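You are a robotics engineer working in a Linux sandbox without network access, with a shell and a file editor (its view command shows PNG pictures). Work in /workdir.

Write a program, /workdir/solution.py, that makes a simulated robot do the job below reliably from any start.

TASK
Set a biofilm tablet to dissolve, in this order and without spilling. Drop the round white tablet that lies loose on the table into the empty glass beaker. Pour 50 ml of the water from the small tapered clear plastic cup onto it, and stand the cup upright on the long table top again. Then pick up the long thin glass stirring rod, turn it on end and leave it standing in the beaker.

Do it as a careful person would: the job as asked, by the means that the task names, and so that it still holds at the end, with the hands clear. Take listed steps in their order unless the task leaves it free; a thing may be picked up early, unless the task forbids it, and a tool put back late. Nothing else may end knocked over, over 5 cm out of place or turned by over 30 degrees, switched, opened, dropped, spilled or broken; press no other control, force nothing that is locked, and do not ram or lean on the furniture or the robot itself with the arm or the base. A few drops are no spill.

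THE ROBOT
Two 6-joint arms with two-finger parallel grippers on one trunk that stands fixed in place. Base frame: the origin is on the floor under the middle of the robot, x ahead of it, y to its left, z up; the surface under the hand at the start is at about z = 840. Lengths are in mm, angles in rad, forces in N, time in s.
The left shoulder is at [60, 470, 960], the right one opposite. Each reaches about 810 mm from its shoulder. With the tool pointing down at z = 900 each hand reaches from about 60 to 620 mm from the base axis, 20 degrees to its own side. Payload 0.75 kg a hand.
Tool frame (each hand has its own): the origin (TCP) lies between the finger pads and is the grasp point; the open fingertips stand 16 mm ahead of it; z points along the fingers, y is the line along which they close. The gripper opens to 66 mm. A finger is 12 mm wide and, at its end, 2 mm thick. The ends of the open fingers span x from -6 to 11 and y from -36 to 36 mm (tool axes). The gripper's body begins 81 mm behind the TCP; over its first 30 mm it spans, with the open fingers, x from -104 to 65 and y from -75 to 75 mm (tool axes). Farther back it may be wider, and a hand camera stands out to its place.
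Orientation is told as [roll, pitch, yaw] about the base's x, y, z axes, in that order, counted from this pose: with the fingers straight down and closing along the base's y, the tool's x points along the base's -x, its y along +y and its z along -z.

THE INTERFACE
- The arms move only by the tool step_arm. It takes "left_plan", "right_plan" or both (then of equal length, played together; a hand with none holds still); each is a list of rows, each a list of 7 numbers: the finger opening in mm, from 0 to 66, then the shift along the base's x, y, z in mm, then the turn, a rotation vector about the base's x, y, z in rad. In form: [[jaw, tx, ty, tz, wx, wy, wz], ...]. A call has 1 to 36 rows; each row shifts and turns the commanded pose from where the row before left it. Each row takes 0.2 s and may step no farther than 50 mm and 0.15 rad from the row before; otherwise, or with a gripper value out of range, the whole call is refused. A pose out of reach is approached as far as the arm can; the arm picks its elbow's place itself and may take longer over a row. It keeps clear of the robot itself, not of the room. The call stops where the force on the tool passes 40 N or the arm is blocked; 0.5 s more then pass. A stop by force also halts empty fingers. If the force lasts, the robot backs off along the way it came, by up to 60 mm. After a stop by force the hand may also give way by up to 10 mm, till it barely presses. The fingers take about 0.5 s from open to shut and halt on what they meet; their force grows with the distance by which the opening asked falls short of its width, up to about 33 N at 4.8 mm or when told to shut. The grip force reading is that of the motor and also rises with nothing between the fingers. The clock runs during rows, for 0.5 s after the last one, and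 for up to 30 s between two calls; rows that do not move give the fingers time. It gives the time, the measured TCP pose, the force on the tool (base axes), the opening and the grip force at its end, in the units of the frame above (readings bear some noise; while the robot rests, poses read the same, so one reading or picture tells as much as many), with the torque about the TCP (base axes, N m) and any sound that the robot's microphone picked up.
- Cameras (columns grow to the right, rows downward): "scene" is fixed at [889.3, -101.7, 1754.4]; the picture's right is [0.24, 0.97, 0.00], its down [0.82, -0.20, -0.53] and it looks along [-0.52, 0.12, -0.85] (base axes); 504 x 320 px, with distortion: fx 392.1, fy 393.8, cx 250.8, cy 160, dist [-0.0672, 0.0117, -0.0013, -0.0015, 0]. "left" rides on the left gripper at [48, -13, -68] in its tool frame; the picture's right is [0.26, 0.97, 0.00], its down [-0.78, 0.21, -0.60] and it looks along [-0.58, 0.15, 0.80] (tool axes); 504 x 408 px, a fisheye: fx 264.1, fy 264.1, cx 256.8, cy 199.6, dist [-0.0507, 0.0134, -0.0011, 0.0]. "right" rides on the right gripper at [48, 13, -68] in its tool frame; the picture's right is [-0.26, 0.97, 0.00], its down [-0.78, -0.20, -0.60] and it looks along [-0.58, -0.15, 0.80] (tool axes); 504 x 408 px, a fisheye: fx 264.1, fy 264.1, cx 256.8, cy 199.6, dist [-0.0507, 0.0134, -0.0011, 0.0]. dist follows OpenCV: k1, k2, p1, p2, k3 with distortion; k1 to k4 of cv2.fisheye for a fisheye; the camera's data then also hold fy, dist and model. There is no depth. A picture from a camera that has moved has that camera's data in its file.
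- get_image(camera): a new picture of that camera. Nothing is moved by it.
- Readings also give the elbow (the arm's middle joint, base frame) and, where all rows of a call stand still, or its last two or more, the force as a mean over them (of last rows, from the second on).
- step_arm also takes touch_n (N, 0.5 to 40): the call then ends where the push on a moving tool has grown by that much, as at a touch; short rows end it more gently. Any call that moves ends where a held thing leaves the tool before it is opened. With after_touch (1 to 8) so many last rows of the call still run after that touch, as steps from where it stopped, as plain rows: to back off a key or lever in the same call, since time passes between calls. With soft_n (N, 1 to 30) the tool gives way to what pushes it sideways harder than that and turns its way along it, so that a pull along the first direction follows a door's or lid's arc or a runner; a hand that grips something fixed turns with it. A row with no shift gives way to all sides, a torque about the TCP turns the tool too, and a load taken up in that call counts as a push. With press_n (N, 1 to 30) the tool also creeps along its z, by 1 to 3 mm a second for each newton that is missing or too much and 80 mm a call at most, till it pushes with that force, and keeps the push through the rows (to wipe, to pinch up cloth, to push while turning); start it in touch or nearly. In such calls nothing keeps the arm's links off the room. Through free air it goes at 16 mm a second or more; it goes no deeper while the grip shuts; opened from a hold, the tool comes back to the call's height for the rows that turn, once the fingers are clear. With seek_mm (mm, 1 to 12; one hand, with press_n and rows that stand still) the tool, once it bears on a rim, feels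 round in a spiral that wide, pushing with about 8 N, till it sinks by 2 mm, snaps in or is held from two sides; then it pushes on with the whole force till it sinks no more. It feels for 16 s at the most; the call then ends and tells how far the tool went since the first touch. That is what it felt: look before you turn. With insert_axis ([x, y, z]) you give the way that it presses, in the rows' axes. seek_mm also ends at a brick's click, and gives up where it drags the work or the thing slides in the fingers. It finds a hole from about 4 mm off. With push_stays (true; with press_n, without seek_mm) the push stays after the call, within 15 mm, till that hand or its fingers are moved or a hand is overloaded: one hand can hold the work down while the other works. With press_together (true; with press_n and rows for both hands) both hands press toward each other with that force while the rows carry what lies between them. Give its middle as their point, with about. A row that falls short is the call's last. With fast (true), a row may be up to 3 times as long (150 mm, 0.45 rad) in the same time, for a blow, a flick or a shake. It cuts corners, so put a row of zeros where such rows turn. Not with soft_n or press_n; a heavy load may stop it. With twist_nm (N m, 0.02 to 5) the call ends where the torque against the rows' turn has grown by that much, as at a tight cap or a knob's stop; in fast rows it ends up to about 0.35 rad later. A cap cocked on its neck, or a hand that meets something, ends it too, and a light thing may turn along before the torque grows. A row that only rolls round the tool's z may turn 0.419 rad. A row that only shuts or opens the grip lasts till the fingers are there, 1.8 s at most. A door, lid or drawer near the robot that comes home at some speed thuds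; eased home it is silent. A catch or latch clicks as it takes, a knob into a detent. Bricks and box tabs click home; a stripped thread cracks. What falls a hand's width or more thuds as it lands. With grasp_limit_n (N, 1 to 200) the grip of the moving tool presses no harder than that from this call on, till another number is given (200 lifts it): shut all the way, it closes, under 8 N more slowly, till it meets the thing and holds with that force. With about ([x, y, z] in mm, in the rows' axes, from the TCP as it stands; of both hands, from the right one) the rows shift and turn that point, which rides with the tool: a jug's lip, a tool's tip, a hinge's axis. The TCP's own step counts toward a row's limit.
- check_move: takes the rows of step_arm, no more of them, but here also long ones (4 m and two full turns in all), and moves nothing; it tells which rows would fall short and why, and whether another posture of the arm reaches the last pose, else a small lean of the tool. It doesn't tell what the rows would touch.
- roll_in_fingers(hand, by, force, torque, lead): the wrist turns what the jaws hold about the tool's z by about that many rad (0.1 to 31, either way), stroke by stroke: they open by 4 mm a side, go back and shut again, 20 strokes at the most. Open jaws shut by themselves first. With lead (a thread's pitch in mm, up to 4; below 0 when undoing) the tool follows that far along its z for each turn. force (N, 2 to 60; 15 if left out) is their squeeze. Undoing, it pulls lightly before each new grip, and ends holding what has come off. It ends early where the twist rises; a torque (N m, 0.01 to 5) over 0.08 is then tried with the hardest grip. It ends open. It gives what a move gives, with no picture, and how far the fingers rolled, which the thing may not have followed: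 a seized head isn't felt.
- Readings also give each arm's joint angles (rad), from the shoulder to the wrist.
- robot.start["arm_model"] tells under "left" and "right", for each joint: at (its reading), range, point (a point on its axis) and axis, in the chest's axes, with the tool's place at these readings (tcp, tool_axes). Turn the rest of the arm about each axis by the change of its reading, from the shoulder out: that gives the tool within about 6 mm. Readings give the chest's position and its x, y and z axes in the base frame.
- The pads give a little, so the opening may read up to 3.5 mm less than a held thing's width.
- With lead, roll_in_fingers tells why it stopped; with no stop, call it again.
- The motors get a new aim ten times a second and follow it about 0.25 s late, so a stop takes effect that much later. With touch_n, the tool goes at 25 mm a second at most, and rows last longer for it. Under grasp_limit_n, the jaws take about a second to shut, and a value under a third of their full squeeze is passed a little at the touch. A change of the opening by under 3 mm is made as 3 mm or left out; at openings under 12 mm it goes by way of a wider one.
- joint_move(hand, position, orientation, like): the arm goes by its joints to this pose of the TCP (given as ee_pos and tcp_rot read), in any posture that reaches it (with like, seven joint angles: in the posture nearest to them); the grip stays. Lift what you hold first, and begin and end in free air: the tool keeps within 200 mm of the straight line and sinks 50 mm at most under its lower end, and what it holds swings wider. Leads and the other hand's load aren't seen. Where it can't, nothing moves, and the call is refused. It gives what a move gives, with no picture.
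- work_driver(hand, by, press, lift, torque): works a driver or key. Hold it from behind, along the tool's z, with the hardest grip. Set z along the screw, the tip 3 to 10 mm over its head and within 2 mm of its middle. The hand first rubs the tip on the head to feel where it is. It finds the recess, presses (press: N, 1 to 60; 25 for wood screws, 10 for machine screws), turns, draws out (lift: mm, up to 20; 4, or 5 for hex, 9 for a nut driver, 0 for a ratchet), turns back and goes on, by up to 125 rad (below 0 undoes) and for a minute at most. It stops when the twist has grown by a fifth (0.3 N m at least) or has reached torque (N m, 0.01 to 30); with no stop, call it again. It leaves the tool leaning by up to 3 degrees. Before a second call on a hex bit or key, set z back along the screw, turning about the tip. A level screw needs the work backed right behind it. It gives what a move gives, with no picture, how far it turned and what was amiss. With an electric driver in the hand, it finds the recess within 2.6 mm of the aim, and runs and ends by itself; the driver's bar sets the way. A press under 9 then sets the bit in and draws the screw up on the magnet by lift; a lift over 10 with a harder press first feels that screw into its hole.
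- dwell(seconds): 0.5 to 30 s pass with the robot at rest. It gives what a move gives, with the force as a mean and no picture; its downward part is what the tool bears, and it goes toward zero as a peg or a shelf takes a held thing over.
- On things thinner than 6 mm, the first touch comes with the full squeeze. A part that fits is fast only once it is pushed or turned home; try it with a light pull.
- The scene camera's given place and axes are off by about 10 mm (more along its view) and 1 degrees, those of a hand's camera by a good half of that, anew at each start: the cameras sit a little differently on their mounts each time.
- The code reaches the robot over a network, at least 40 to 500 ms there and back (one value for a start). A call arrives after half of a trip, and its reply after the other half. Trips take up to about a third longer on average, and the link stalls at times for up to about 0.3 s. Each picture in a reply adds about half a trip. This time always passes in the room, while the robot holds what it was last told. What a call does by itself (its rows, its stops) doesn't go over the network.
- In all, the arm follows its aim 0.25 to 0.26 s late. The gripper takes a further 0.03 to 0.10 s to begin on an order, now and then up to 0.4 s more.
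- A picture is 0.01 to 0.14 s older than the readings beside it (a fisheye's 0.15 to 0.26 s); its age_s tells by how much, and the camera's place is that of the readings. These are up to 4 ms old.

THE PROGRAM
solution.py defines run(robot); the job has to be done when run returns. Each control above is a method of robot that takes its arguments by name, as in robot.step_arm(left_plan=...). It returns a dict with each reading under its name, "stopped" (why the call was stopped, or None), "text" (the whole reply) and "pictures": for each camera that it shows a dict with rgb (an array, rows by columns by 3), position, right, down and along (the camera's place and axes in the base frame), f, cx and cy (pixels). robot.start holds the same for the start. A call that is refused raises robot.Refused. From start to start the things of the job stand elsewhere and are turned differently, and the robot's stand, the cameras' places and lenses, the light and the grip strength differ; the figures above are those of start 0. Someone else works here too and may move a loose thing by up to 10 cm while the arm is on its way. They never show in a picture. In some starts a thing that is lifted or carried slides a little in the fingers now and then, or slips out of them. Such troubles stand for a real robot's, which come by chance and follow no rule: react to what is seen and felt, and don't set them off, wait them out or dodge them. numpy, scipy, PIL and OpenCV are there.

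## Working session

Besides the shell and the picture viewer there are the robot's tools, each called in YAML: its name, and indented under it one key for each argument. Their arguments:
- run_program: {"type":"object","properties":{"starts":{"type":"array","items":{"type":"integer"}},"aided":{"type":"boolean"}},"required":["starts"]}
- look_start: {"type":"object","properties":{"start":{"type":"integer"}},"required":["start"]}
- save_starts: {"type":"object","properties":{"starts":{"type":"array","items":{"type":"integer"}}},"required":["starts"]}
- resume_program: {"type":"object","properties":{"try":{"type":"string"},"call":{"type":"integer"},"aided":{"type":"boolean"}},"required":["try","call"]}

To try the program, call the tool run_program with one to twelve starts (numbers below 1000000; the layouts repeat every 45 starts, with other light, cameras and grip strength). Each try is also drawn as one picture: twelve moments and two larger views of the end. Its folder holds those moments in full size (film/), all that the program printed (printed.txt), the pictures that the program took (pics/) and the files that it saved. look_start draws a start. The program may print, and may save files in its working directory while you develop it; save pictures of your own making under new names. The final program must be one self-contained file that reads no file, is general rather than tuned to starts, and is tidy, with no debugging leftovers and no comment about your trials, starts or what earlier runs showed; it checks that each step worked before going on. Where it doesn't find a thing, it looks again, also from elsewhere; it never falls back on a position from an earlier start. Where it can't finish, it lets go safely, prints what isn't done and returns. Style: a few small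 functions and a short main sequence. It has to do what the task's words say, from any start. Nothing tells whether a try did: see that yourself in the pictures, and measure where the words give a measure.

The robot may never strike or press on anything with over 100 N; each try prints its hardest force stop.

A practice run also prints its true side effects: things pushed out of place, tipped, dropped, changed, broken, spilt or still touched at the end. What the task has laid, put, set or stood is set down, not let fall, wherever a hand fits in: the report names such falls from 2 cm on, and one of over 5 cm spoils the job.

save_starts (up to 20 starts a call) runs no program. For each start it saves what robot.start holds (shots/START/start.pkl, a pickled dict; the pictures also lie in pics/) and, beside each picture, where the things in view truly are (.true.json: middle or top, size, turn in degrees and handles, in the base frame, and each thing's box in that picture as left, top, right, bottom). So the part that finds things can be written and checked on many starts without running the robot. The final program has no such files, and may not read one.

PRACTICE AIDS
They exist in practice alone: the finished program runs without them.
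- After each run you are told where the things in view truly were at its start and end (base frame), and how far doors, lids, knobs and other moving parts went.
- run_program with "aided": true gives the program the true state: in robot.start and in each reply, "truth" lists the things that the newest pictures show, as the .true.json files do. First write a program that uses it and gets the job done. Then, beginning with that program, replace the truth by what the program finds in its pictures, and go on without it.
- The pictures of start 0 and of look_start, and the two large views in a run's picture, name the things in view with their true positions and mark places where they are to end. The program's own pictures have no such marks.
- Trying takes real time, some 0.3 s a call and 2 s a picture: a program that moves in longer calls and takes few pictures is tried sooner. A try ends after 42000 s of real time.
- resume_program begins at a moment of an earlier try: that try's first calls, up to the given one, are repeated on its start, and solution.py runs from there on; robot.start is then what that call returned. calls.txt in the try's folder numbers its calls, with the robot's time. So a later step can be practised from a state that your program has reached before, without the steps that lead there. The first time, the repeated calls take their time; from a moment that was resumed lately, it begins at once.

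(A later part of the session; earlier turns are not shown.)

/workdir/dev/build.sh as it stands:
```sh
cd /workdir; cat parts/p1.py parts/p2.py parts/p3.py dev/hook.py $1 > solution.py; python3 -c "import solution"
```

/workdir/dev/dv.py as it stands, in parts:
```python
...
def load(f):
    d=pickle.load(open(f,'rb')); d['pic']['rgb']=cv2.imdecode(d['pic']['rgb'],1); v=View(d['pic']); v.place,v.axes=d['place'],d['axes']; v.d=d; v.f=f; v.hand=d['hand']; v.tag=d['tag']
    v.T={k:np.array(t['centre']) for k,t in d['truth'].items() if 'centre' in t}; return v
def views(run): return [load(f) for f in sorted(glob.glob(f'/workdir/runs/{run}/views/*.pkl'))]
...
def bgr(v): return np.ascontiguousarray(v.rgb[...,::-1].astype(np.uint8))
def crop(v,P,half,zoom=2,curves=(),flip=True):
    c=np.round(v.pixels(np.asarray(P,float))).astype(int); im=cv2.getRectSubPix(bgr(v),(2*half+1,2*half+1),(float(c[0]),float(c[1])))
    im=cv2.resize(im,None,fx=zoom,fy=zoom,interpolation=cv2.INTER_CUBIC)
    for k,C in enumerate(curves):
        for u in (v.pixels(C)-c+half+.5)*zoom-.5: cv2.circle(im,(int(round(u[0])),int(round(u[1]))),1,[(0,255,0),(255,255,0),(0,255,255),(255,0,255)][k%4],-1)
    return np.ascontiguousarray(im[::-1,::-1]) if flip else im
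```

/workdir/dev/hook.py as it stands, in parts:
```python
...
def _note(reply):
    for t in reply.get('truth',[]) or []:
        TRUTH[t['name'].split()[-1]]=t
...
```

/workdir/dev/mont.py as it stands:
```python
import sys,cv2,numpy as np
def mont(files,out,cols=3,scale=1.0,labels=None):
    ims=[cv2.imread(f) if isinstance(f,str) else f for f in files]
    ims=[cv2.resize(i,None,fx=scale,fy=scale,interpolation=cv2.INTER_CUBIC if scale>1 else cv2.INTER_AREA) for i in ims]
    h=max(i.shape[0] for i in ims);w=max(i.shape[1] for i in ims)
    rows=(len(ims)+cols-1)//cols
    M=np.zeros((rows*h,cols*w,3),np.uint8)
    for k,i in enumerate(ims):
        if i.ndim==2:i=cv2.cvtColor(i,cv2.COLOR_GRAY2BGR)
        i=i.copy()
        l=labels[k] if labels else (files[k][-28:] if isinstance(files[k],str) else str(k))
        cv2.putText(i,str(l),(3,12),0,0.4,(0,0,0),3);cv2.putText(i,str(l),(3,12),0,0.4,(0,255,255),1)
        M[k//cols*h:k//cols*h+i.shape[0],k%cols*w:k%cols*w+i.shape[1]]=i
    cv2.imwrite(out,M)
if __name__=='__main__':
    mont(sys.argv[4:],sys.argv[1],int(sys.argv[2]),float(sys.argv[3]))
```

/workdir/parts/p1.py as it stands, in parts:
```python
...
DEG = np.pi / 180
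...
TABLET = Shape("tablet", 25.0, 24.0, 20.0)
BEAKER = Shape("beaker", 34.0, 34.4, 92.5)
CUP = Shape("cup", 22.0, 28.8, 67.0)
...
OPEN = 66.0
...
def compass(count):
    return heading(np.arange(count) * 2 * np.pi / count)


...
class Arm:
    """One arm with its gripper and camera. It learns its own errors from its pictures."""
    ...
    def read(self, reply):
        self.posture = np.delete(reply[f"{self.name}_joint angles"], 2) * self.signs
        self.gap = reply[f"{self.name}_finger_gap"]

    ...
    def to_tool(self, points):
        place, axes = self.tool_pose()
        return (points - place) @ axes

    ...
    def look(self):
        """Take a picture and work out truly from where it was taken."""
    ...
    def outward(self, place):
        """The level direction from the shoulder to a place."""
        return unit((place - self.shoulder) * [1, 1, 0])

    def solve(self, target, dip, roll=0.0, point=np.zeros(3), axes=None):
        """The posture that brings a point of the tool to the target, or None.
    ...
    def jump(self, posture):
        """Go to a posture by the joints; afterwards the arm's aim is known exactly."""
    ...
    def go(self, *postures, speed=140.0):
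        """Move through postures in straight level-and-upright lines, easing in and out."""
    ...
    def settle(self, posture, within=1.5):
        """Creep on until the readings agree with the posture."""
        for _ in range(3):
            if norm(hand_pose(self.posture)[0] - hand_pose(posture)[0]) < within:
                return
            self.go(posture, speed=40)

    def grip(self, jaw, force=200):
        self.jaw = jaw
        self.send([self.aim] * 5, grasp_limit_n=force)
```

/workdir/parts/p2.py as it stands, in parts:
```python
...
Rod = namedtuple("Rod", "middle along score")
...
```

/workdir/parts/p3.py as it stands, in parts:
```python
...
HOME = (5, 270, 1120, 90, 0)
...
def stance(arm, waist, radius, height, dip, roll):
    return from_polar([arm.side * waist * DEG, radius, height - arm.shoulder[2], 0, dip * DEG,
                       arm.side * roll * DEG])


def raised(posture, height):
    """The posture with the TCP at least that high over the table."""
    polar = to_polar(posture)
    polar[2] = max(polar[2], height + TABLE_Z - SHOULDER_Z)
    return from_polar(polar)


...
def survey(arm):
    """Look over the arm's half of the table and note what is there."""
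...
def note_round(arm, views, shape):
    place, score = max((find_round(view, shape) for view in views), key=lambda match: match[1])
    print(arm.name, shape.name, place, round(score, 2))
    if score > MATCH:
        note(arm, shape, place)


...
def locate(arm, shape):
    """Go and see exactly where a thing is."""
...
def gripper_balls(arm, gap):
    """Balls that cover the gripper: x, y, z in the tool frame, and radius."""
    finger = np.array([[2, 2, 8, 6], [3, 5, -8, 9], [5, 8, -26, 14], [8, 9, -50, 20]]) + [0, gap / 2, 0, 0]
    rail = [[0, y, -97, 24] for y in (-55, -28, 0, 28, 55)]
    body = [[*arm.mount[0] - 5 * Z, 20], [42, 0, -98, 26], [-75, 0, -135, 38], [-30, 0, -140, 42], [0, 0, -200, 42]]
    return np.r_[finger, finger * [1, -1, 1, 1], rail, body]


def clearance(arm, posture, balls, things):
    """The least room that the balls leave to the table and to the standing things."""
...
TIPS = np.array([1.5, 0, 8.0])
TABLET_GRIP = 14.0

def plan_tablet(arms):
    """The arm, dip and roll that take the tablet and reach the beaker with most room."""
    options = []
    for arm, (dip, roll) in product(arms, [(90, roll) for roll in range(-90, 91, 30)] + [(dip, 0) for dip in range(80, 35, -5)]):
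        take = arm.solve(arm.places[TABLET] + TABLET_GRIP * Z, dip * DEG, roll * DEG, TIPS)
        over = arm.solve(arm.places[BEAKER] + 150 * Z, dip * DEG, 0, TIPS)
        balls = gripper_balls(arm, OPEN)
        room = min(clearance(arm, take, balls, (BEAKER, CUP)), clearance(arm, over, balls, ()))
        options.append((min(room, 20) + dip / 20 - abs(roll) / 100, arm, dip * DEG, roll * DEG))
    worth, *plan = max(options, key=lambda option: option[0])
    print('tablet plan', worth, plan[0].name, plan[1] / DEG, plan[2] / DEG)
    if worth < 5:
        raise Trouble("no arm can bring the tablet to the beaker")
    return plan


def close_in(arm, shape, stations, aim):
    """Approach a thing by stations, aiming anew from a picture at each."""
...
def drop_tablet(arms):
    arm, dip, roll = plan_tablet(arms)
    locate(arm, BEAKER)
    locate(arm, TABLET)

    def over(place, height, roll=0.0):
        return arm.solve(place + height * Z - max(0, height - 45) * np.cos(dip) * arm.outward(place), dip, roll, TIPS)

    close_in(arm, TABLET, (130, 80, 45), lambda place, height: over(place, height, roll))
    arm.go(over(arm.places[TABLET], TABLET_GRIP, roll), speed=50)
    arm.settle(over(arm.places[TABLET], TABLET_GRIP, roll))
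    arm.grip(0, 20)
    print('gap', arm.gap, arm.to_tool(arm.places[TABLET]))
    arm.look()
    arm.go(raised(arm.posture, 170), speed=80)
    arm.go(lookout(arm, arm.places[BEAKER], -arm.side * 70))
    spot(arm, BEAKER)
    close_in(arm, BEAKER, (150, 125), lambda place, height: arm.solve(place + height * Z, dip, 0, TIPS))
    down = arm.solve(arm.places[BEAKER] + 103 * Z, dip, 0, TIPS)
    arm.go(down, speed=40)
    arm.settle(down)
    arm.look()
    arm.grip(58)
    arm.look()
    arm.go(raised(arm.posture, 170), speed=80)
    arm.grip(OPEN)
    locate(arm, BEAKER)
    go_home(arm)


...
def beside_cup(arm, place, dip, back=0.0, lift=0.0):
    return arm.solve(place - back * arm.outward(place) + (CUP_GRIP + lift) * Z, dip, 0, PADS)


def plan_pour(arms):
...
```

run_program:
  starts: [0]
  aided: true

```text
start 0: the program ran to its end; ended at 295 s after 129 calls; force stops 0; side effects: none; picture: runs/013_start0/film.png
truly, at the start (base frame, mm): pool tablet middle [407.0, 48.0, 850.0], turned -115.0 degrees; lab beaker middle [568.0, 139.0, 887.0], turned 52.0 degrees; dosing cup middle [483.0, 304.0, 874.0], turned -11.0 degrees; patio table top [590.0, -350.0, 840.0], turned -90.0 degrees; stirring rod middle [374.0, -256.0, 843.0], turned 114.0 degrees; sample cell middle [550.0, -324.0, 872.0], turned -90.0 degrees
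truly, at the end (base frame, mm): lab beaker middle [568.0, 139.0, 887.0], turned 52.0 degrees; dosing cup middle [485.0, 305.0, 874.0], turned -11.0 degrees; patio table top [590.0, -350.0, 840.0], turned -90.0 degrees; stirring rod middle [374.0, -256.0, 843.0], turned 114.0 degrees; sample cell middle [562.0, -362.0, 872.0], turned -90.0 degrees; sample cell middle [574.0, -400.0, 872.0], turned -90.0 degrees; sample cell middle [550.0, -324.0, 872.0], turned -90.0 degrees; grout brush middle [314.0, -759.0, 848.0], turned -90.0 degrees
left tablet [403.4  46.7 840. ] 0.78
left beaker [562.1 140.2 840. ] 0.68
left cup [476.7 300.7 840. ] 1.02
right tablet [402.   43.9 840. ] 0.77
right beaker [560.7 136.3 840. ] 0.49
right cup [475.9 296.2 840. ] 0.33
tablet plan 23.5 left 70.0 0.0
  spot 12 left beaker [561.4 135.9 840. ] 0.83 [-0.7 -4.3  0. ]
  spot 13 left tablet [403.3  44.9 840. ] 0.79 [-0.1 -1.8  0. ]
  spot 14 left tablet [402.9  44.2 840. ] 0.79 [-0.4 -0.7  0. ]
  spot 15 left tablet [402.5  43.8 840. ] 0.79 [-0.4 -0.4  0. ]
  spot 16 left tablet [402.7  43.6 840. ] 0.77 [ 0.2 -0.2  0. ]
gap 48.9 [ 4.9 -0.6 20.4]
  spot 18 left beaker [562.1 136.3 840. ] 0.77 [0.7 0.4 0. ]
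  spot 19 left beaker [561.4 136.4 840. ] 0.35 [-0.7  0.1  0. ]
  spot 20 left beaker [562.8 136.2 840. ] 0.29 [ 0.7 -0.1  0. ]
  spot 23 left beaker [562.3 137.  840. ] 0.69 [0.2 0.7 0. ]
pour plan 20.0 left 40.0 40.0
  spot 24 left cup [477.1 300.  840. ] 1.01 [ 0.4 -0.7  0. ]
  spot 25 left cup [476.1 304.1 840. ] 0.83 [-1.   4.1  0. ]
  spot 26 left cup [474.3 299.8 840. ] 0.48 [-1.8 -4.3  0. ]
  spot 27 left cup [476.9 297.7 840. ] 0.14 [ 0.8 -6.4  0. ]
gap 53.3 [36.1  0.3 31.4] [35.2  0.  31.3] [-76.8   0.2 -64.1] [-76.6   0.  -64.3]
  spot 31 left beaker [562.5 138.8 840. ] 0.23 [0.2 1.8 0. ]
  spot 32 left beaker [562.2 135.  840. ] 0.17 [-0.1 -2.   0. ]
  spot 33 left beaker [561.3 136.  840. ] 0.45 [-1. -1.  0.]
tilt 50 49.81926802352797 keeps 60.65079510652475
  spot 42 left beaker [476.8 230.4 840. ] 0.05 [-85.5  93.4   0. ]
  spot 43 left beaker [562.2 134.3 840. ] 0.18 [-0.1 -2.7  0. ]
  spot 44 left beaker [561.6 136.  840. ] 0.45 [-0.7 -1.   0. ]
tilt 65 64.29547921492811 keeps 25.451880973712285
  spot 54 left cup [476.8 301.7 840. ] 0.49 [ 0.7 -2.4  0. ]
  spot 55 left cup [477.5 304.4 840. ] 0.91 [0.7 2.7 0. ]
time 295.0
```

```bash
cd /workdir; rm -f v/*.png; cat > /tmp/t.py <<'E'
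exec(open('/workdir/dev/dv.py').read())
A=views('013_start0')
S=[A[i] for i in (20,21,22,23,25,26,27,28,30,31,32,33)]
mont([bgr(v)[::-1,::-1].copy() for v in S],'v/a.png',4,0.9,[v.f[-22:] for v in S])
S=[A[i] for i in (34,35,36,37,38,40,45,46,47,48,49,51)]
mont([bgr(v)[::-1,::-1].copy() for v in S],'v/b.png',4,0.9,[v.f[-22:] for v in S])
E
python3 /tmp/t.py
```

```text
(no output)
```

View /workdir/v/a.png

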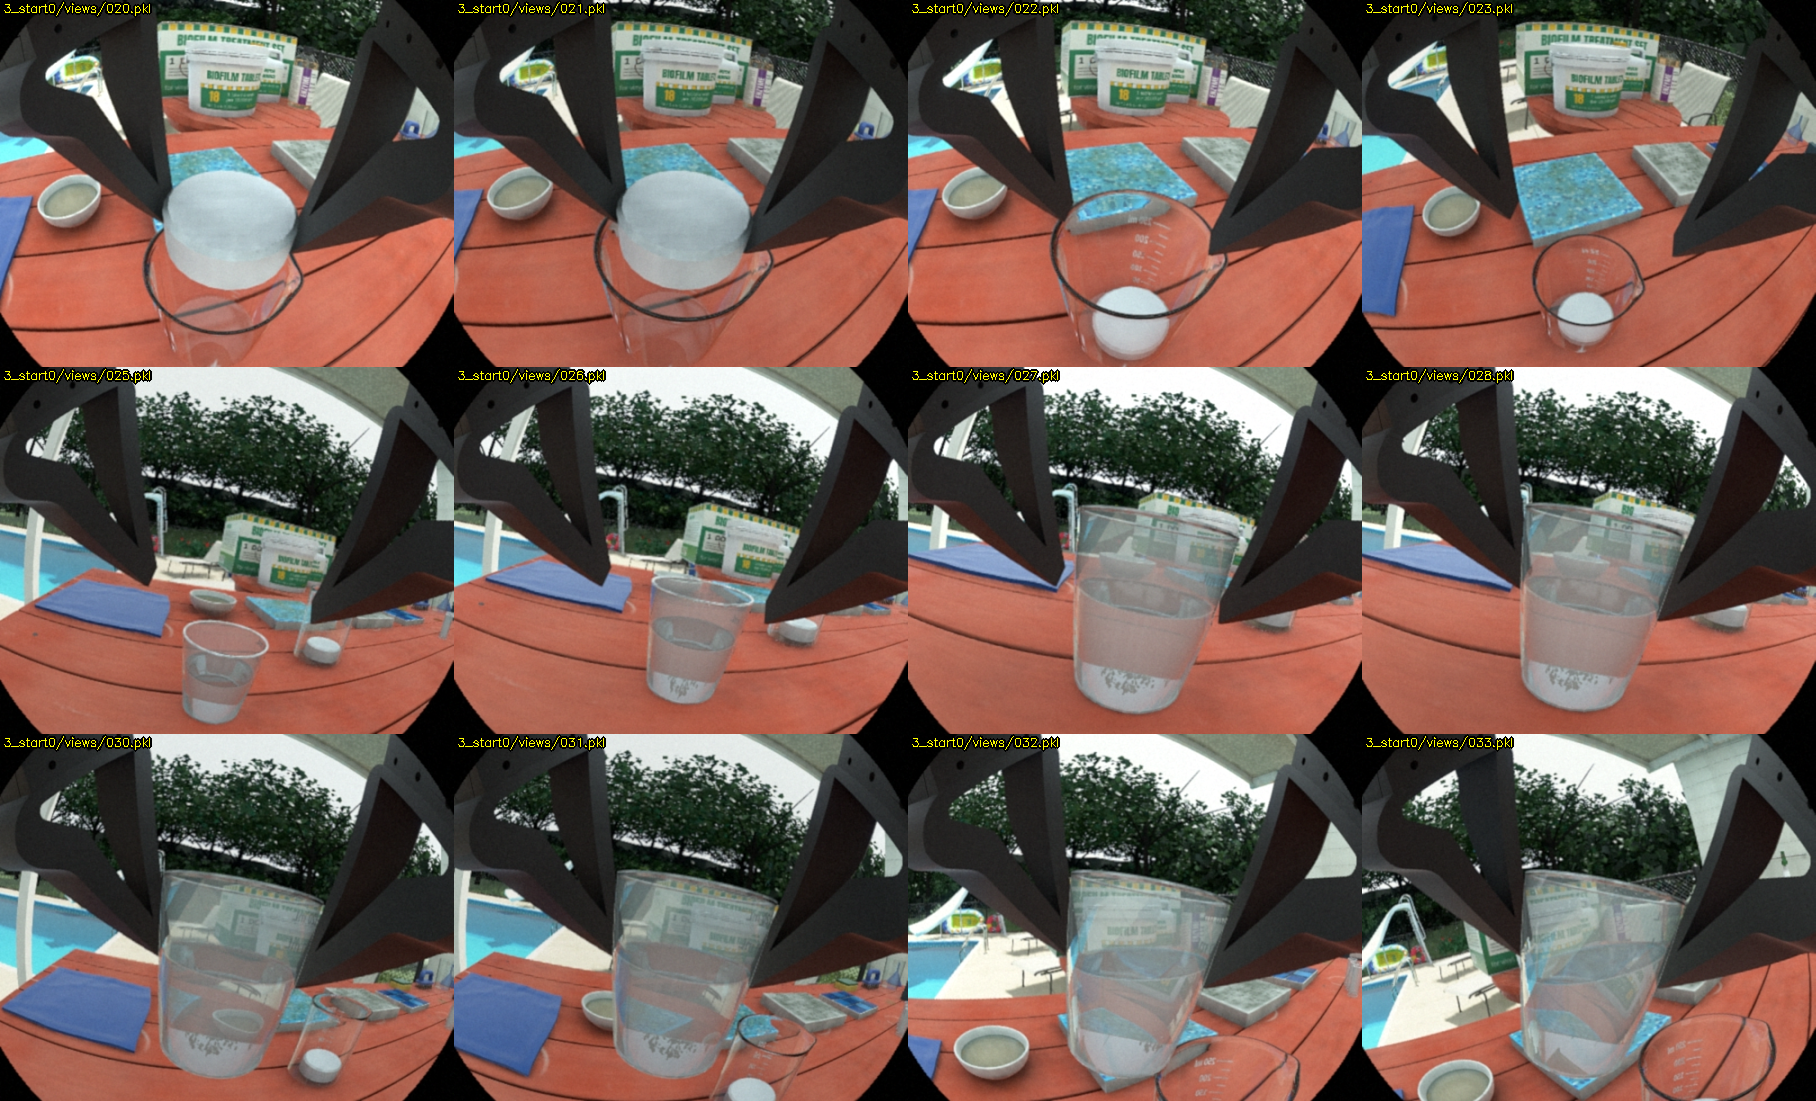

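View /workdir/v/b.png

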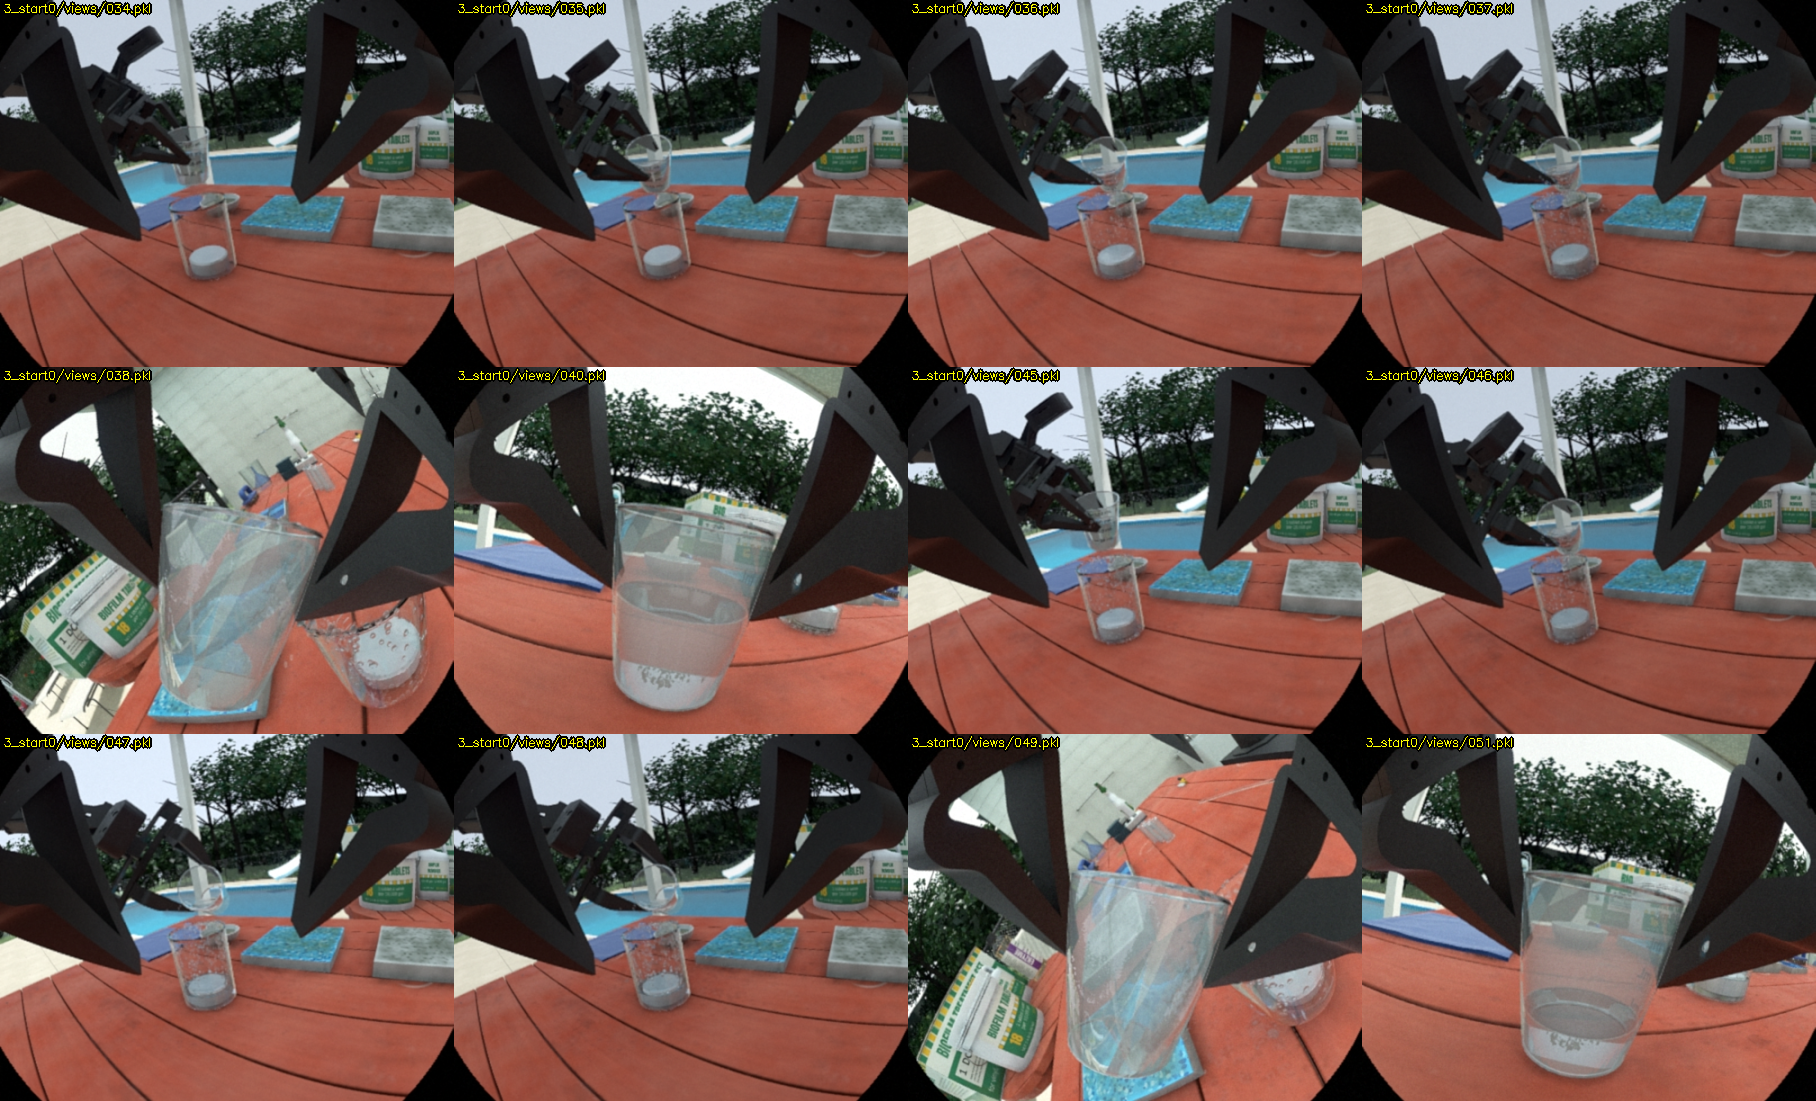

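```bash
cd /workdir; rm -f v/*.png; cat > /tmp/t.py <<'E'
exec(open('/workdir/dev/dv.py').read())
A=views('013_start0')
for v in A[23:34]+A[50:]: print(v.f[-7:],v.d['t'],v.d['fixed'],v.d['tool'][0],v.d['drift'][3:],(v.d['drift'][:3]/DEG).round(2).tolist(),v.d['posture']/DEG,v.d['errors'][:12]/DEG)
B=np.array([561,136,840.])
S=[crop(A[i],B+85*Z,65,3.5) for i in (35,36,46,47)]+[crop(A[i],B+30*Z,100,2.3) for i in (38,49,41,50)]
mont(S,'v/a.png',4,1)
E
python3 /tmp/t.py; tail -5 runs/013_start0/calls.txt
```

```text
023.pkl 138.3 True [ 547.5  146.4 1009.9] [-1.   0.  -0.1] [0.04, 0.01, -0.08] [-33.6  39.7  39.8   0.9  83.4  -0.2] [ 0.2  0.1 -0.8 -1.7  3.   0.7 -0.3 -0.6  0.2 -0.6  0.1  0.5]
024.pkl 149.1 True [ 458.3  306.1 1012.1] [-1.3 -0.   0.4] [0.03, -0.05, -0.09] [-22.3   3.7  95.1   0.9  63.8  -0.4] [ 0.3  0.1 -0.5 -1.7  2.9  0.7 -0.2 -0.6  0.2 -0.6  0.1  0.5]
025.pkl 154.3 True [410.9 328.4 960.8] [-0.9 -0.   1.3] [-0.06, -0.07, -0.1] [-22.2 -15.8 140.9   0.3   2.6   0.3] [ 0.3  0.1 -0.5 -1.7  2.5  0.7 -0.2 -0.2 -0.1 -0.6  0.1  0.5]
026.pkl 157.2 True [431.5 323.6 920.9] [0.3 0.  0.9] [-0.09, -0.12, 0.15] [-21.9  -6.  140.8   1.9  -6.7  -2. ] [ 0.3  0.1 -1.2 -1.8  2.5  0.7 -0.2  0.6 -0.3 -0.6  0.1  0.5]
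027.pkl 160.8 False [474.7 305.4 888. ] [0.3 0.  0.9] [-0.09, -0.12, 0.15] [-22.2   6.9 133.2  -0.1 -11.9   0.2] [ 0.3  0.1 -1.2 -1.8  2.5  0.7 -0.2  0.6 -0.3 -0.6  0.1  0.5]
028.pkl 163.8 False [475.  304.  887.8] [0.3 0.  0.9] [-0.09, -0.12, 0.15] [-22.4   7.  133.   -1.3 -11.7   1.1] [ 0.3  0.1 -1.2 -1.8  2.5  0.7 -0.2  0.6 -0.3 -0.6  0.1  0.5]
029.pkl 170.5 True [441.1 -10.3 989.7] [-0.9 -0.   0.4] [0.04, 0.0, -0.01] [49.7 24.8 76.5  0.5 39.8 -7.4] [-0.3  0.3  0.   0.7 -0.1  4.9 -0.2 -0.8  0.   0.3 -0.6  1. ]
030.pkl 174.7 True [ 470.7  301.6 1000.7] [-0.5 -0.   0.2] [0.06, -0.01, -0.14] [-22.2  -7.8 123.5  -1.7  12.9   1.8] [ 0.3  0.1 -1.2 -1.7  2.5  0.7 -0.2  0.7 -0.3 -0.6  0.1  0.5]
031.pkl 177.8 True [ 515.5  249.9 1007.6] [-1.  -0.   0.3] [0.08, -0.12, 0.02] [-26.    3.  109.3   1.   16.6  -1. ] [ 0.3  0.1 -1.2 -1.7  2.5  0.8 -0.2  0.7 -0.3 -0.6  0.1  0.5]
032.pkl 182.6 True [583.1 173.4 995.5] [-2.5  0.   0.8] [-0.01, -0.05, 0.01] [-29.6  21.1  86.1   0.6  21.7  12.9] [ 0.3  0.1 -1.2 -1.7  2.5  0.8 -0.2  0.7 -0.3 -0.6  0.2  0.5]
033.pkl 186.8 True [587.8 173.2 996.7] [-1.3  0.  -0.3] [0.07, 0.02, 0.01] [-29.4  21.6  84.8   0.2  22.5  27.7] [ 0.3  0.2 -1.4 -1.7  2.5  0.7 -0.2  0.8 -0.3 -0.6  0.2  0.5]
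050.pkl 265.6 True [ 470.1  301.2 1001.1] [-0.2 -0.   0.1] [0.01, -0.04, -0.07] [-22.3  -7.8 123.8  -2.1  12.    2.1] [ 0.3  0.1 -1.1 -1.7  2.5  0.8 -0.2  0.6 -0.3 -0.6  0.1  0.5]
051.pkl 269.8 False [472.2 303.4 888.5] [-0.2 -0.   0.1] [0.01, -0.04, -0.07] [-22.7   6.8 133.2  -2.8 -12.1   2.5] [ 0.3  0.1 -1.1 -1.7  2.5  0.8 -0.2  0.6 -0.3 -0.6  0.1  0.5]
052.pkl 272.6 False [473.7 303.4 887.6] [-0.2 -0.   0.1] [0.01, -0.04, -0.07] [-22.6   7.1 132.7  -2.5 -11.4   1.9] [ 0.3  0.1 -1.1 -1.7  2.5  0.8 -0.2  0.6 -0.3 -0.6  0.1  0.5]
053.pkl 275.0 False [473.7 303.5 887.6] [-0.2 -0.   0.1] [0.01, -0.04, -0.07] [-22.6   7.1 132.7  -2.7 -11.4   2.1] [ 0.3  0.1 -1.1 -1.7  2.5  0.8 -0.2  0.6 -0.3 -0.6  0.1  0.5]
054.pkl 278.0 True [430.1 322.  920. ] [0.8 0.  1.2] [0.07, -0.03, -0.0] [-22.5  -5.7 140.9  -5.4  -7.1   4.6] [ 0.3  0.2 -1.4 -1.7  2.4  0.8 -0.2  1.  -0.3 -0.6  0.1  0.5]
055.pkl 281.1 True [410.6 329.1 955.7] [ 0.7 -0.   0.5] [0.2, -0.12, 0.0] [-22.1 -15.2 141.5  -4.3   1.6   4.3] [ 0.3  0.2 -1.4 -1.7  2.4  0.8 -0.2  1.1 -0.3 -0.6  0.1  0.5]
125 281.3 s get_image
126 288.1 s step_arm
127 289.1 s joint_move
128 294.1 s step_arm
129 295.0 s joint_move
```

View /workdir/v/a.png

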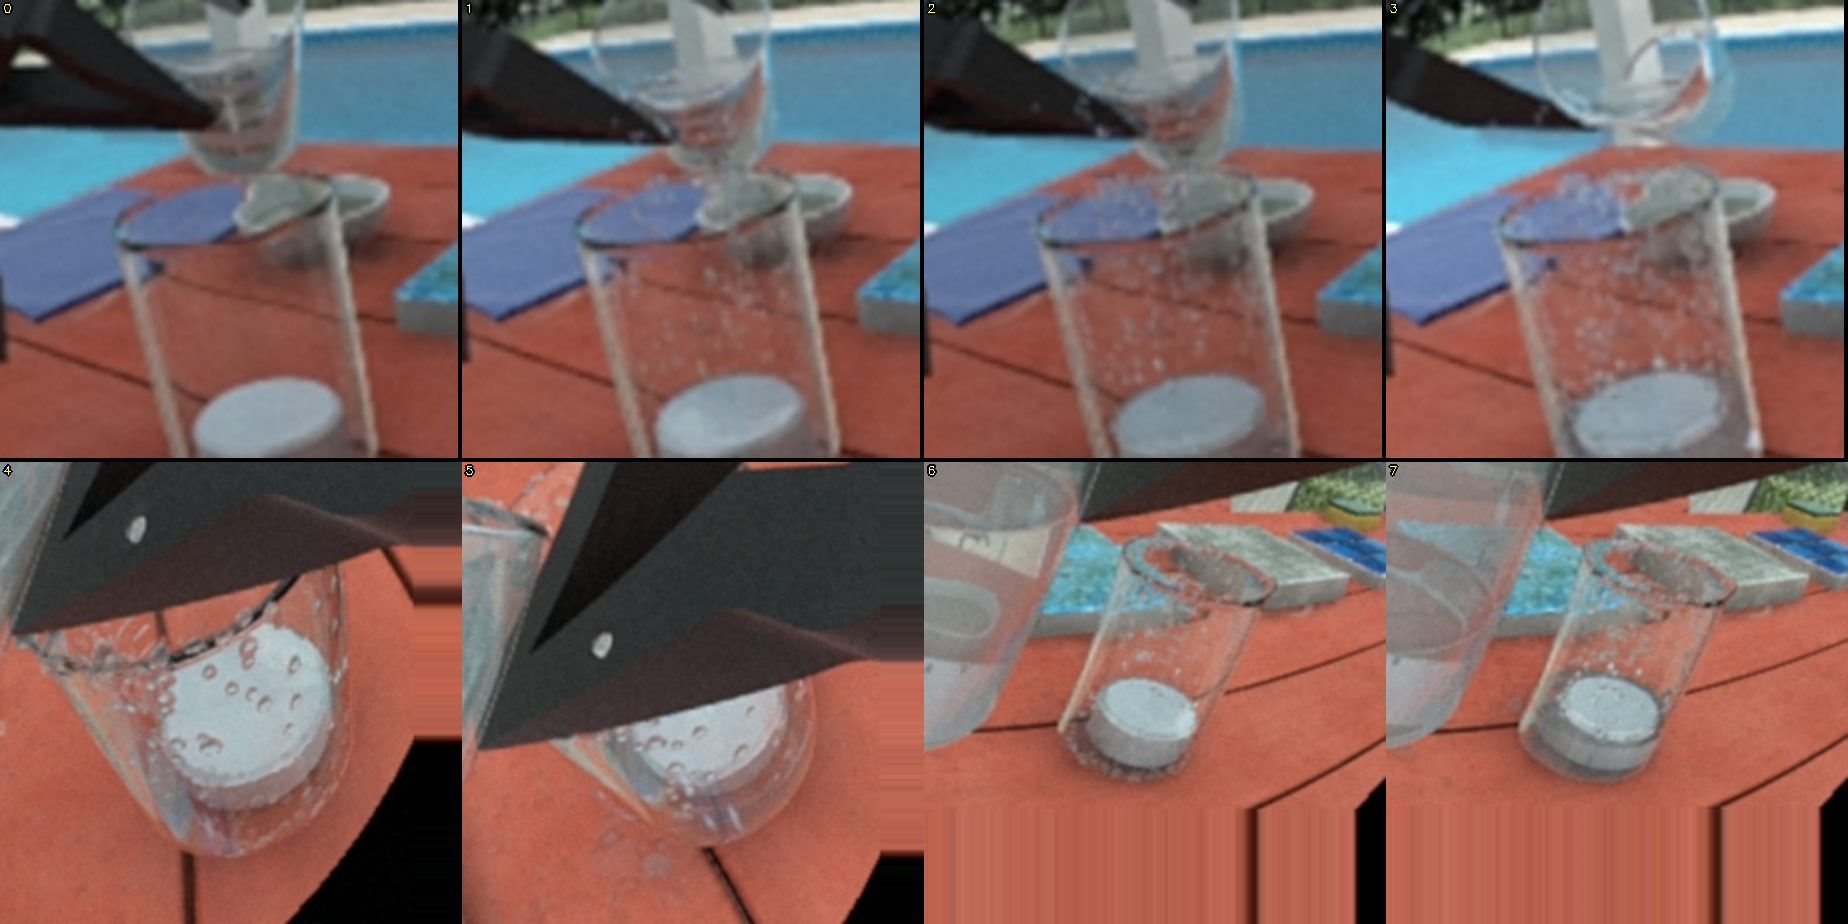

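```bash
cd /workdir; rm -f v/*.png; cat > /tmp/t.py <<'E'
exec(open('/workdir/dev/dv.py').read())
A=views('013_start0')
def ring(c,h,r): return c+h*Z+r*compass(40)
S=[]
for i,c,half in((24,(477.1,300),45),(25,(476.1,304.1),65),(26,(475.5,300),85),(27,(476,301.5),130),(52,(476,302),130),(53,(476,302),130),(54,(476.8,301.7),85),(55,(477.5,304.4),65)):
    c=np.r_[c,840.]; S.append(crop(A[i],c+35*Z,half,230/half,[ring(c,67.5,29.5),ring(c,0,22.5)]))
mont(S,'v/a.png',4,1)
E
python3 /tmp/t.py
```

```text
(no output)
```

View /workdir/v/a.png

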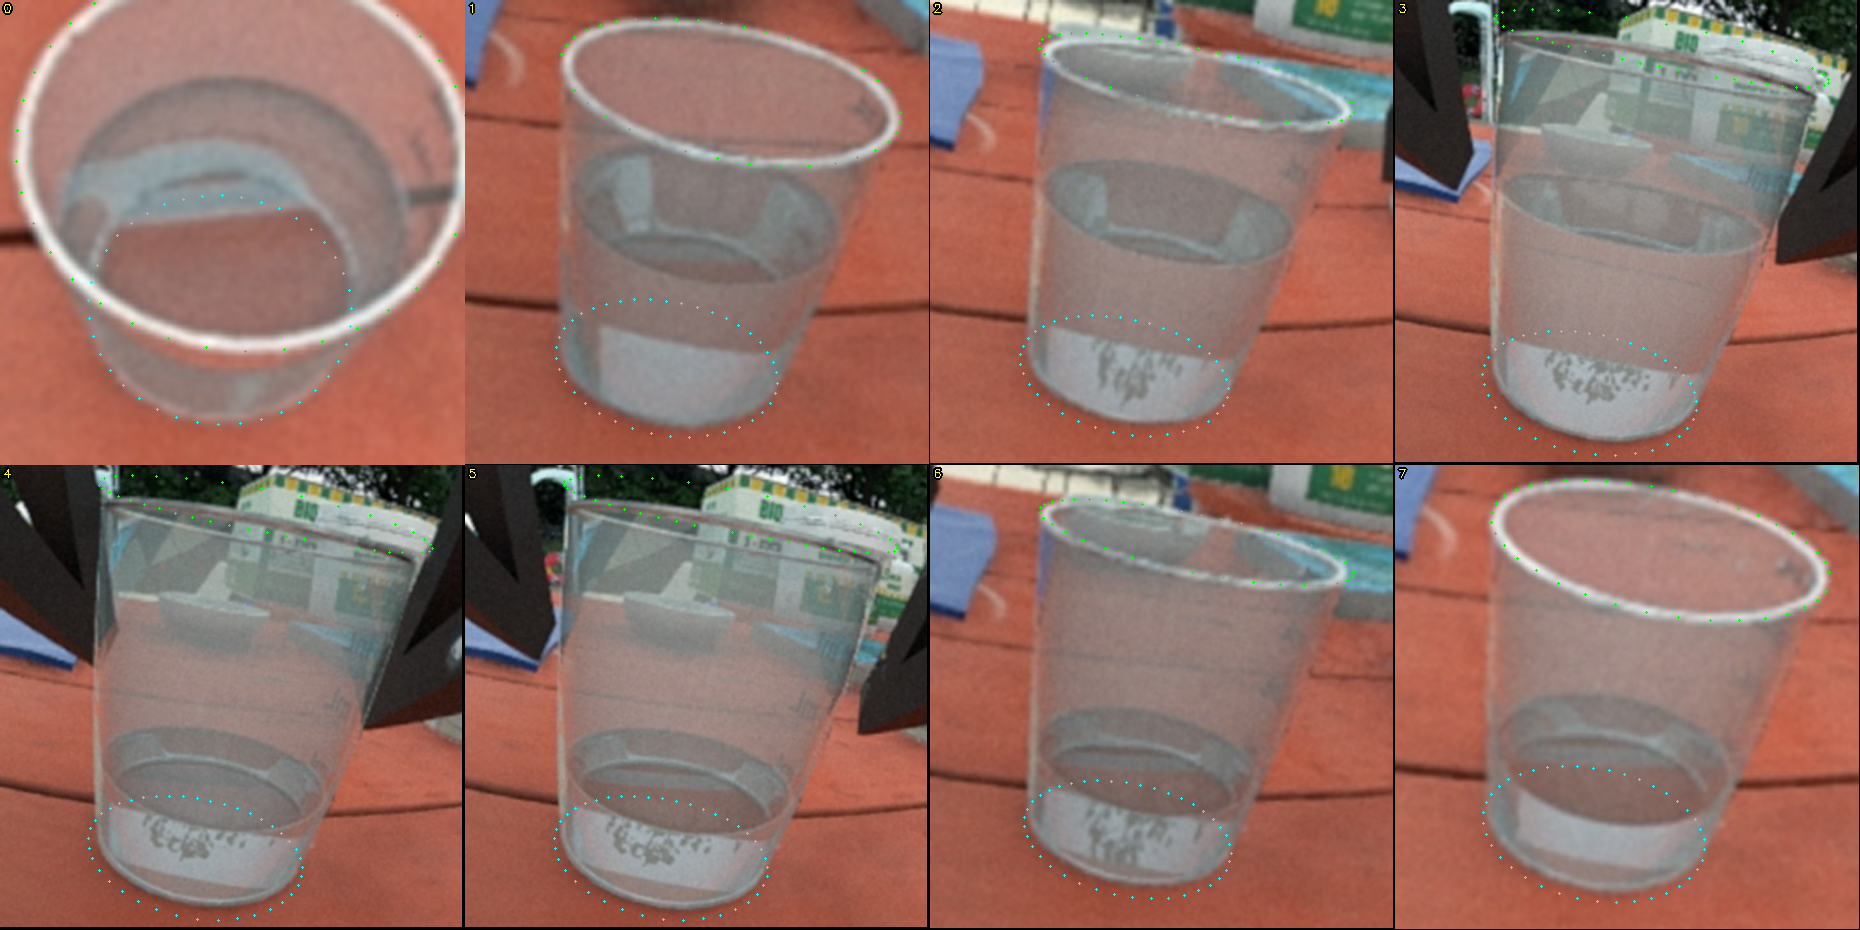

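```bash
cd /workdir; cat >> dev/hook.py <<'E'
def _save(name,arms,**extra):
    st=[{k:v for k,v in a.__dict__.items() if k not in('robot','other','places')} for a in arms]
    pl=[{getattr(k,'name',k):(tuple(v) if isinstance(v,tuple) else v) for k,v in a.places.items()} for a in arms]
    _pk.dump((st,pl,extra),open(name+'.pkl','wb')); print('saved',name,_T[0])
def _load(path,robot):
    st,pl,extra=_pk.load(open(path,'rb')); arms=[]
    for s,p in zip(st,pl):
        a=Arm.__new__(Arm); a.__dict__.update(s); a.robot=robot
        a.places={{'cup':CUP,'beaker':BEAKER,'tablet':TABLET}.get(k,k):(Rod(*v) if isinstance(v,tuple) else v) for k,v in p.items()}; arms.append(a)
    arms[0].other,arms[1].other=arms[1],arms[0]
    return arms,extra
E
cat > dev/run2.py <<'E'

def run(robot):
    _note(robot.start)
    arms=[Arm(robot,n) for n in('left','right')]
    arms[0].other,arms[1].other=arms[1],arms[0]
    for a in arms: a.jump(stance(a,*HOME))
    for a in arms:
        V=survey(a)
        for s in (TABLET,BEAKER,CUP): note_round(a,V,s)
    drop_tablet(arms)
    arm, dip, end_dip, side = plan_pour(arms)
    locate(arm, CUP)
    close_in(arm, CUP, [(70, 70), (50, 30)], lambda place, station: beside_cup(arm, place, dip, *station))
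    arm.go(beside_cup(arm, arm.places[CUP], dip), speed=50)
    arm.settle(beside_cup(arm, arm.places[CUP], dip))
    arm.grip(0, 10)
    foot, down = arm.to_tool(arm.places[CUP]), arm.posture
    foot[1] = 0
    arm.look()
    arm.go(raised(arm.posture, 170), speed=60)
    _save('held',arms,foot=foot,down=down,dip=dip,side=side)
E
sh dev/build.sh dev/run2.py
```

```text
(no output)
```

run_program:
  starts: [20]

```text
start 20: the program crashed; ended at 86 s after 34 calls; force stops 0; side effects: none; picture: runs/014_start20/film.png
truly, at the start (base frame, mm): pool tablet middle [324.0, 49.0, 850.0], turned 30.0 degrees; lab beaker middle [367.0, -52.0, 887.0], turned -150.0 degrees; dosing cup middle [479.0, 161.0, 874.0], turned -24.0 degrees; patio table top [590.0, -300.0, 840.0], turned -90.0 degrees; stirring rod middle [371.0, -305.0, 843.0], turned -152.0 degrees; sample cell middle [515.0, -380.0, 872.0], turned -90.0 degrees; cleaning cloth middle [703.0, 483.0, 843.0], its own corners [[610.0, 580.0, 843.0], [604.0, 396.0, 843.0], [790.0, 389.0, 843.0], [795.0, 573.0, 843.0]], 100% lying open; sample cell middle [527.0, -418.0, 872.0], turned -90.0 degrees
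truly, at the end (base frame, mm): pool tablet middle [324.0, 49.0, 850.0], turned 30.0 degrees; lab beaker middle [367.0, -52.0, 887.0], turned -150.0 degrees; dosing cup middle [479.0, 161.0, 874.0], turned -24.0 degrees; patio table top [590.0, -300.0, 840.0], turned -90.0 degrees; stirring rod middle [371.0, -305.0, 843.0], turned -152.0 degrees
left tablet [323.3  49.8 840. ] 0.78
left beaker [363.9 -49.9 840. ] 0.8
left cup [474.2 159.3 840. ] 1.04
right tablet [322.4  46.2 840. ] 0.77
right beaker [363.6 -54.4 840. ] 0.68
right cup [474.2 155.6 840. ] 0.78
tablet plan 24.17525526116699 right 90.0 0.0
  spot 12 right beaker [362.9 -53.4 840. ] 0.69 [-0.7  1.   0. ]
  spot 13 right tablet [322.3  47.2 840. ] 0.79 [-0.1  1.   0. ]
Traceback (most recent call last):
  File "solution.py", line 897, in run
    drop_tablet(arms)
    ~~~~~~~~~~~^^^^^^
  File "solution.py", line 711, in drop_tablet
    close_in(arm, TABLET, (130, 80, 45), lambda place, height: over(place, height, roll))
    ~~~~~~~~^^^^^^^^^^^^^^^^^^^^^^^^^^^^^^^^^^^^^^^^^^^^^^^^^^^^^^^^^^^^^^^^^^^^^^^^^^^^^
  File "solution.py", line 697, in close_in
    arm.go(aim(arm.places[shape], station), speed=80)
    ~~~~~~^^^^^^^^^^^^^^^^^^^^^^^^^^^^^^^^^^^^^^^^^^^
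  File "solution.py", line 427, in go
    raise Trouble(f"a place is out of the {self.name} arm's reach")
<run_path>.Trouble: a place is out of the right arm's reach
```

```bash
cd /workdir; python3 - <<'E'
s=open('parts/p3.py').read()
a=s.index('def plan_tablet('); b=s.index('    worth, *plan = max(options')
s=s[:a]+'''def tips_over(arm, place, height, dip, roll=0.0):
    return arm.solve(place + height * Z, dip, roll, TIPS)


def plan_tablet(arms):
    """The arm, dip and roll that take the tablet and reach the beaker with most room."""
    options = []
    leans = [(90, roll) for roll in range(-90, 91, 30)] + [(dip, 0) for dip in range(80, 35, -5)]
    for arm, (dip, roll) in product(arms, np.array(leans) * DEG):
        postures = [tips_over(arm, arm.places[TABLET], height, dip, roll) for height in (TABLET_GRIP, 150)]
        postures.append(tips_over(arm, arm.places[BEAKER], 150, dip))
        room = min(clearance(arm, posture, gripper_balls(arm, OPEN), (BEAKER, CUP)) for posture in postures)
        options.append((min(room, 20) + 3 * dip - abs(roll) / 2, arm, dip, roll))
'''+s[b:]
s=s.replace("return arm.solve(place + height * Z - max(0, height - 45) * np.cos(dip) * arm.outward(place), dip, roll, TIPS)","return tips_over(arm, place, height, dip, roll)")
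s=s.replace("close_in(arm, TABLET, (130, 80, 45)","close_in(arm, TABLET, (90, 45)")
s=s.replace("    locate(arm, TABLET)\n","    locate(arm, TABLET)\n    arm.go(tips_over(arm, arm.places[TABLET], 150, dip, roll))\n")
open('parts/p3.py','w').write(s)
E
sh dev/build.sh dev/run2.py
```

```text
(no output)
```

run_program:
  starts: [20]
  aided: true

```text
start 20: the program ran to its end; ended at 155 s after 71 calls; force stops 0; side effects: dosing cup is still touched; picture: runs/015_start20/film.png
truly, at the start (base frame, mm): pool tablet middle [324.0, 49.0, 850.0], turned 30.0 degrees; lab beaker middle [367.0, -52.0, 887.0], turned -150.0 degrees; dosing cup middle [479.0, 161.0, 874.0], turned -24.0 degrees; patio table top [590.0, -300.0, 840.0], turned -90.0 degrees; stirring rod middle [371.0, -305.0, 843.0], turned -152.0 degrees; sample cell middle [515.0, -380.0, 872.0], turned -90.0 degrees; cleaning cloth middle [703.0, 483.0, 843.0], its own corners [[610.0, 580.0, 843.0], [604.0, 396.0, 843.0], [790.0, 389.0, 843.0], [795.0, 573.0, 843.0]], 100% lying open; sample cell middle [527.0, -418.0, 872.0], turned -90.0 degrees
truly, at the end (base frame, mm): lab beaker middle [366.0, -52.0, 887.0], turned -150.0 degrees; dosing cup middle [478.0, 161.0, 985.0], turned -24.0 degrees; patio table top [590.0, -300.0, 840.0], turned -90.0 degrees; stirring rod middle [371.0, -305.0, 843.0], turned -152.0 degrees; sample cell middle [515.0, -380.0, 872.0], turned -90.0 degrees; vinyl sample middle [750.0, 140.0, 849.0], turned -87.0 degrees; sample cell middle [527.0, -418.0, 872.0], turned -90.0 degrees; sample cell middle [539.0, -456.0, 872.0], turned -90.0 degrees; dipping dish middle [740.0, 310.0, 855.0], turned -90.0 degrees; grout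 brush middle [314.0, -709.0, 848.0], turned -90.0 degrees; concrete sample middle [750.0, -80.0, 852.0], turned -92.0 degrees; cleaning cloth middle [703.0, 483.0, 843.0], its own corners [[610.0, 580.0, 843.0], [604.0, 396.0, 843.0], [790.0, 389.0, 843.0], [795.0, 573.0, 843.0]], 100% lying open
left tablet [322.2  49.5 840. ] 0.78
left beaker [362.5 -50.2 840. ] 0.76
left cup [473.4 158.4 840. ] 1.02
right tablet [319.9  45.6 840. ] 0.77
right beaker [361.1 -55.2 840. ] 0.79
right cup [471.4 155.6 840. ] 0.81
tablet plan 23.66519142918809 left 70.0 0.0
  spot 12 left beaker [362.7 -52.9 840. ] 0.82 [ 0.2 -2.7  0. ]
  spot 13 left tablet [321.2  49.4 840. ] 0.78 [-1.  -0.1  0. ]
  spot 14 left tablet [321.   48.7 840. ] 0.79 [-0.2 -0.7  0. ]
  spot 15 left tablet [322.3  50.3 840. ] 0.78 [1.3 1.6 0. ]
gap 48.8 [ 3.8  0.  19.2]
  spot 17 left beaker [362.  -52.8 840. ] 0.9 [-0.7  0.1  0. ]
  spot 18 left beaker [363.  -52.6 840. ] 0.5 [1.  0.2 0. ]
  spot 19 left beaker [363.2 -53.6 840. ] 0.55 [ 0.2 -1.   0. ]
  spot 22 left beaker [362.8 -53.2 840. ] 0.89 [-0.4  0.4  0. ]
pour plan 20.0 left 40.0 40.0
  spot 23 left cup [473.6 161.4 840. ] 1.03 [0.2 3.  0. ]
  spot 24 left cup [472.9 165.2 840. ] 0.9 [-0.7  3.8  0. ]
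  spot 25 left cup [471.9 163.1 840. ] 0.35 [-1.  -2.1  0. ]
saved held 154.5
```

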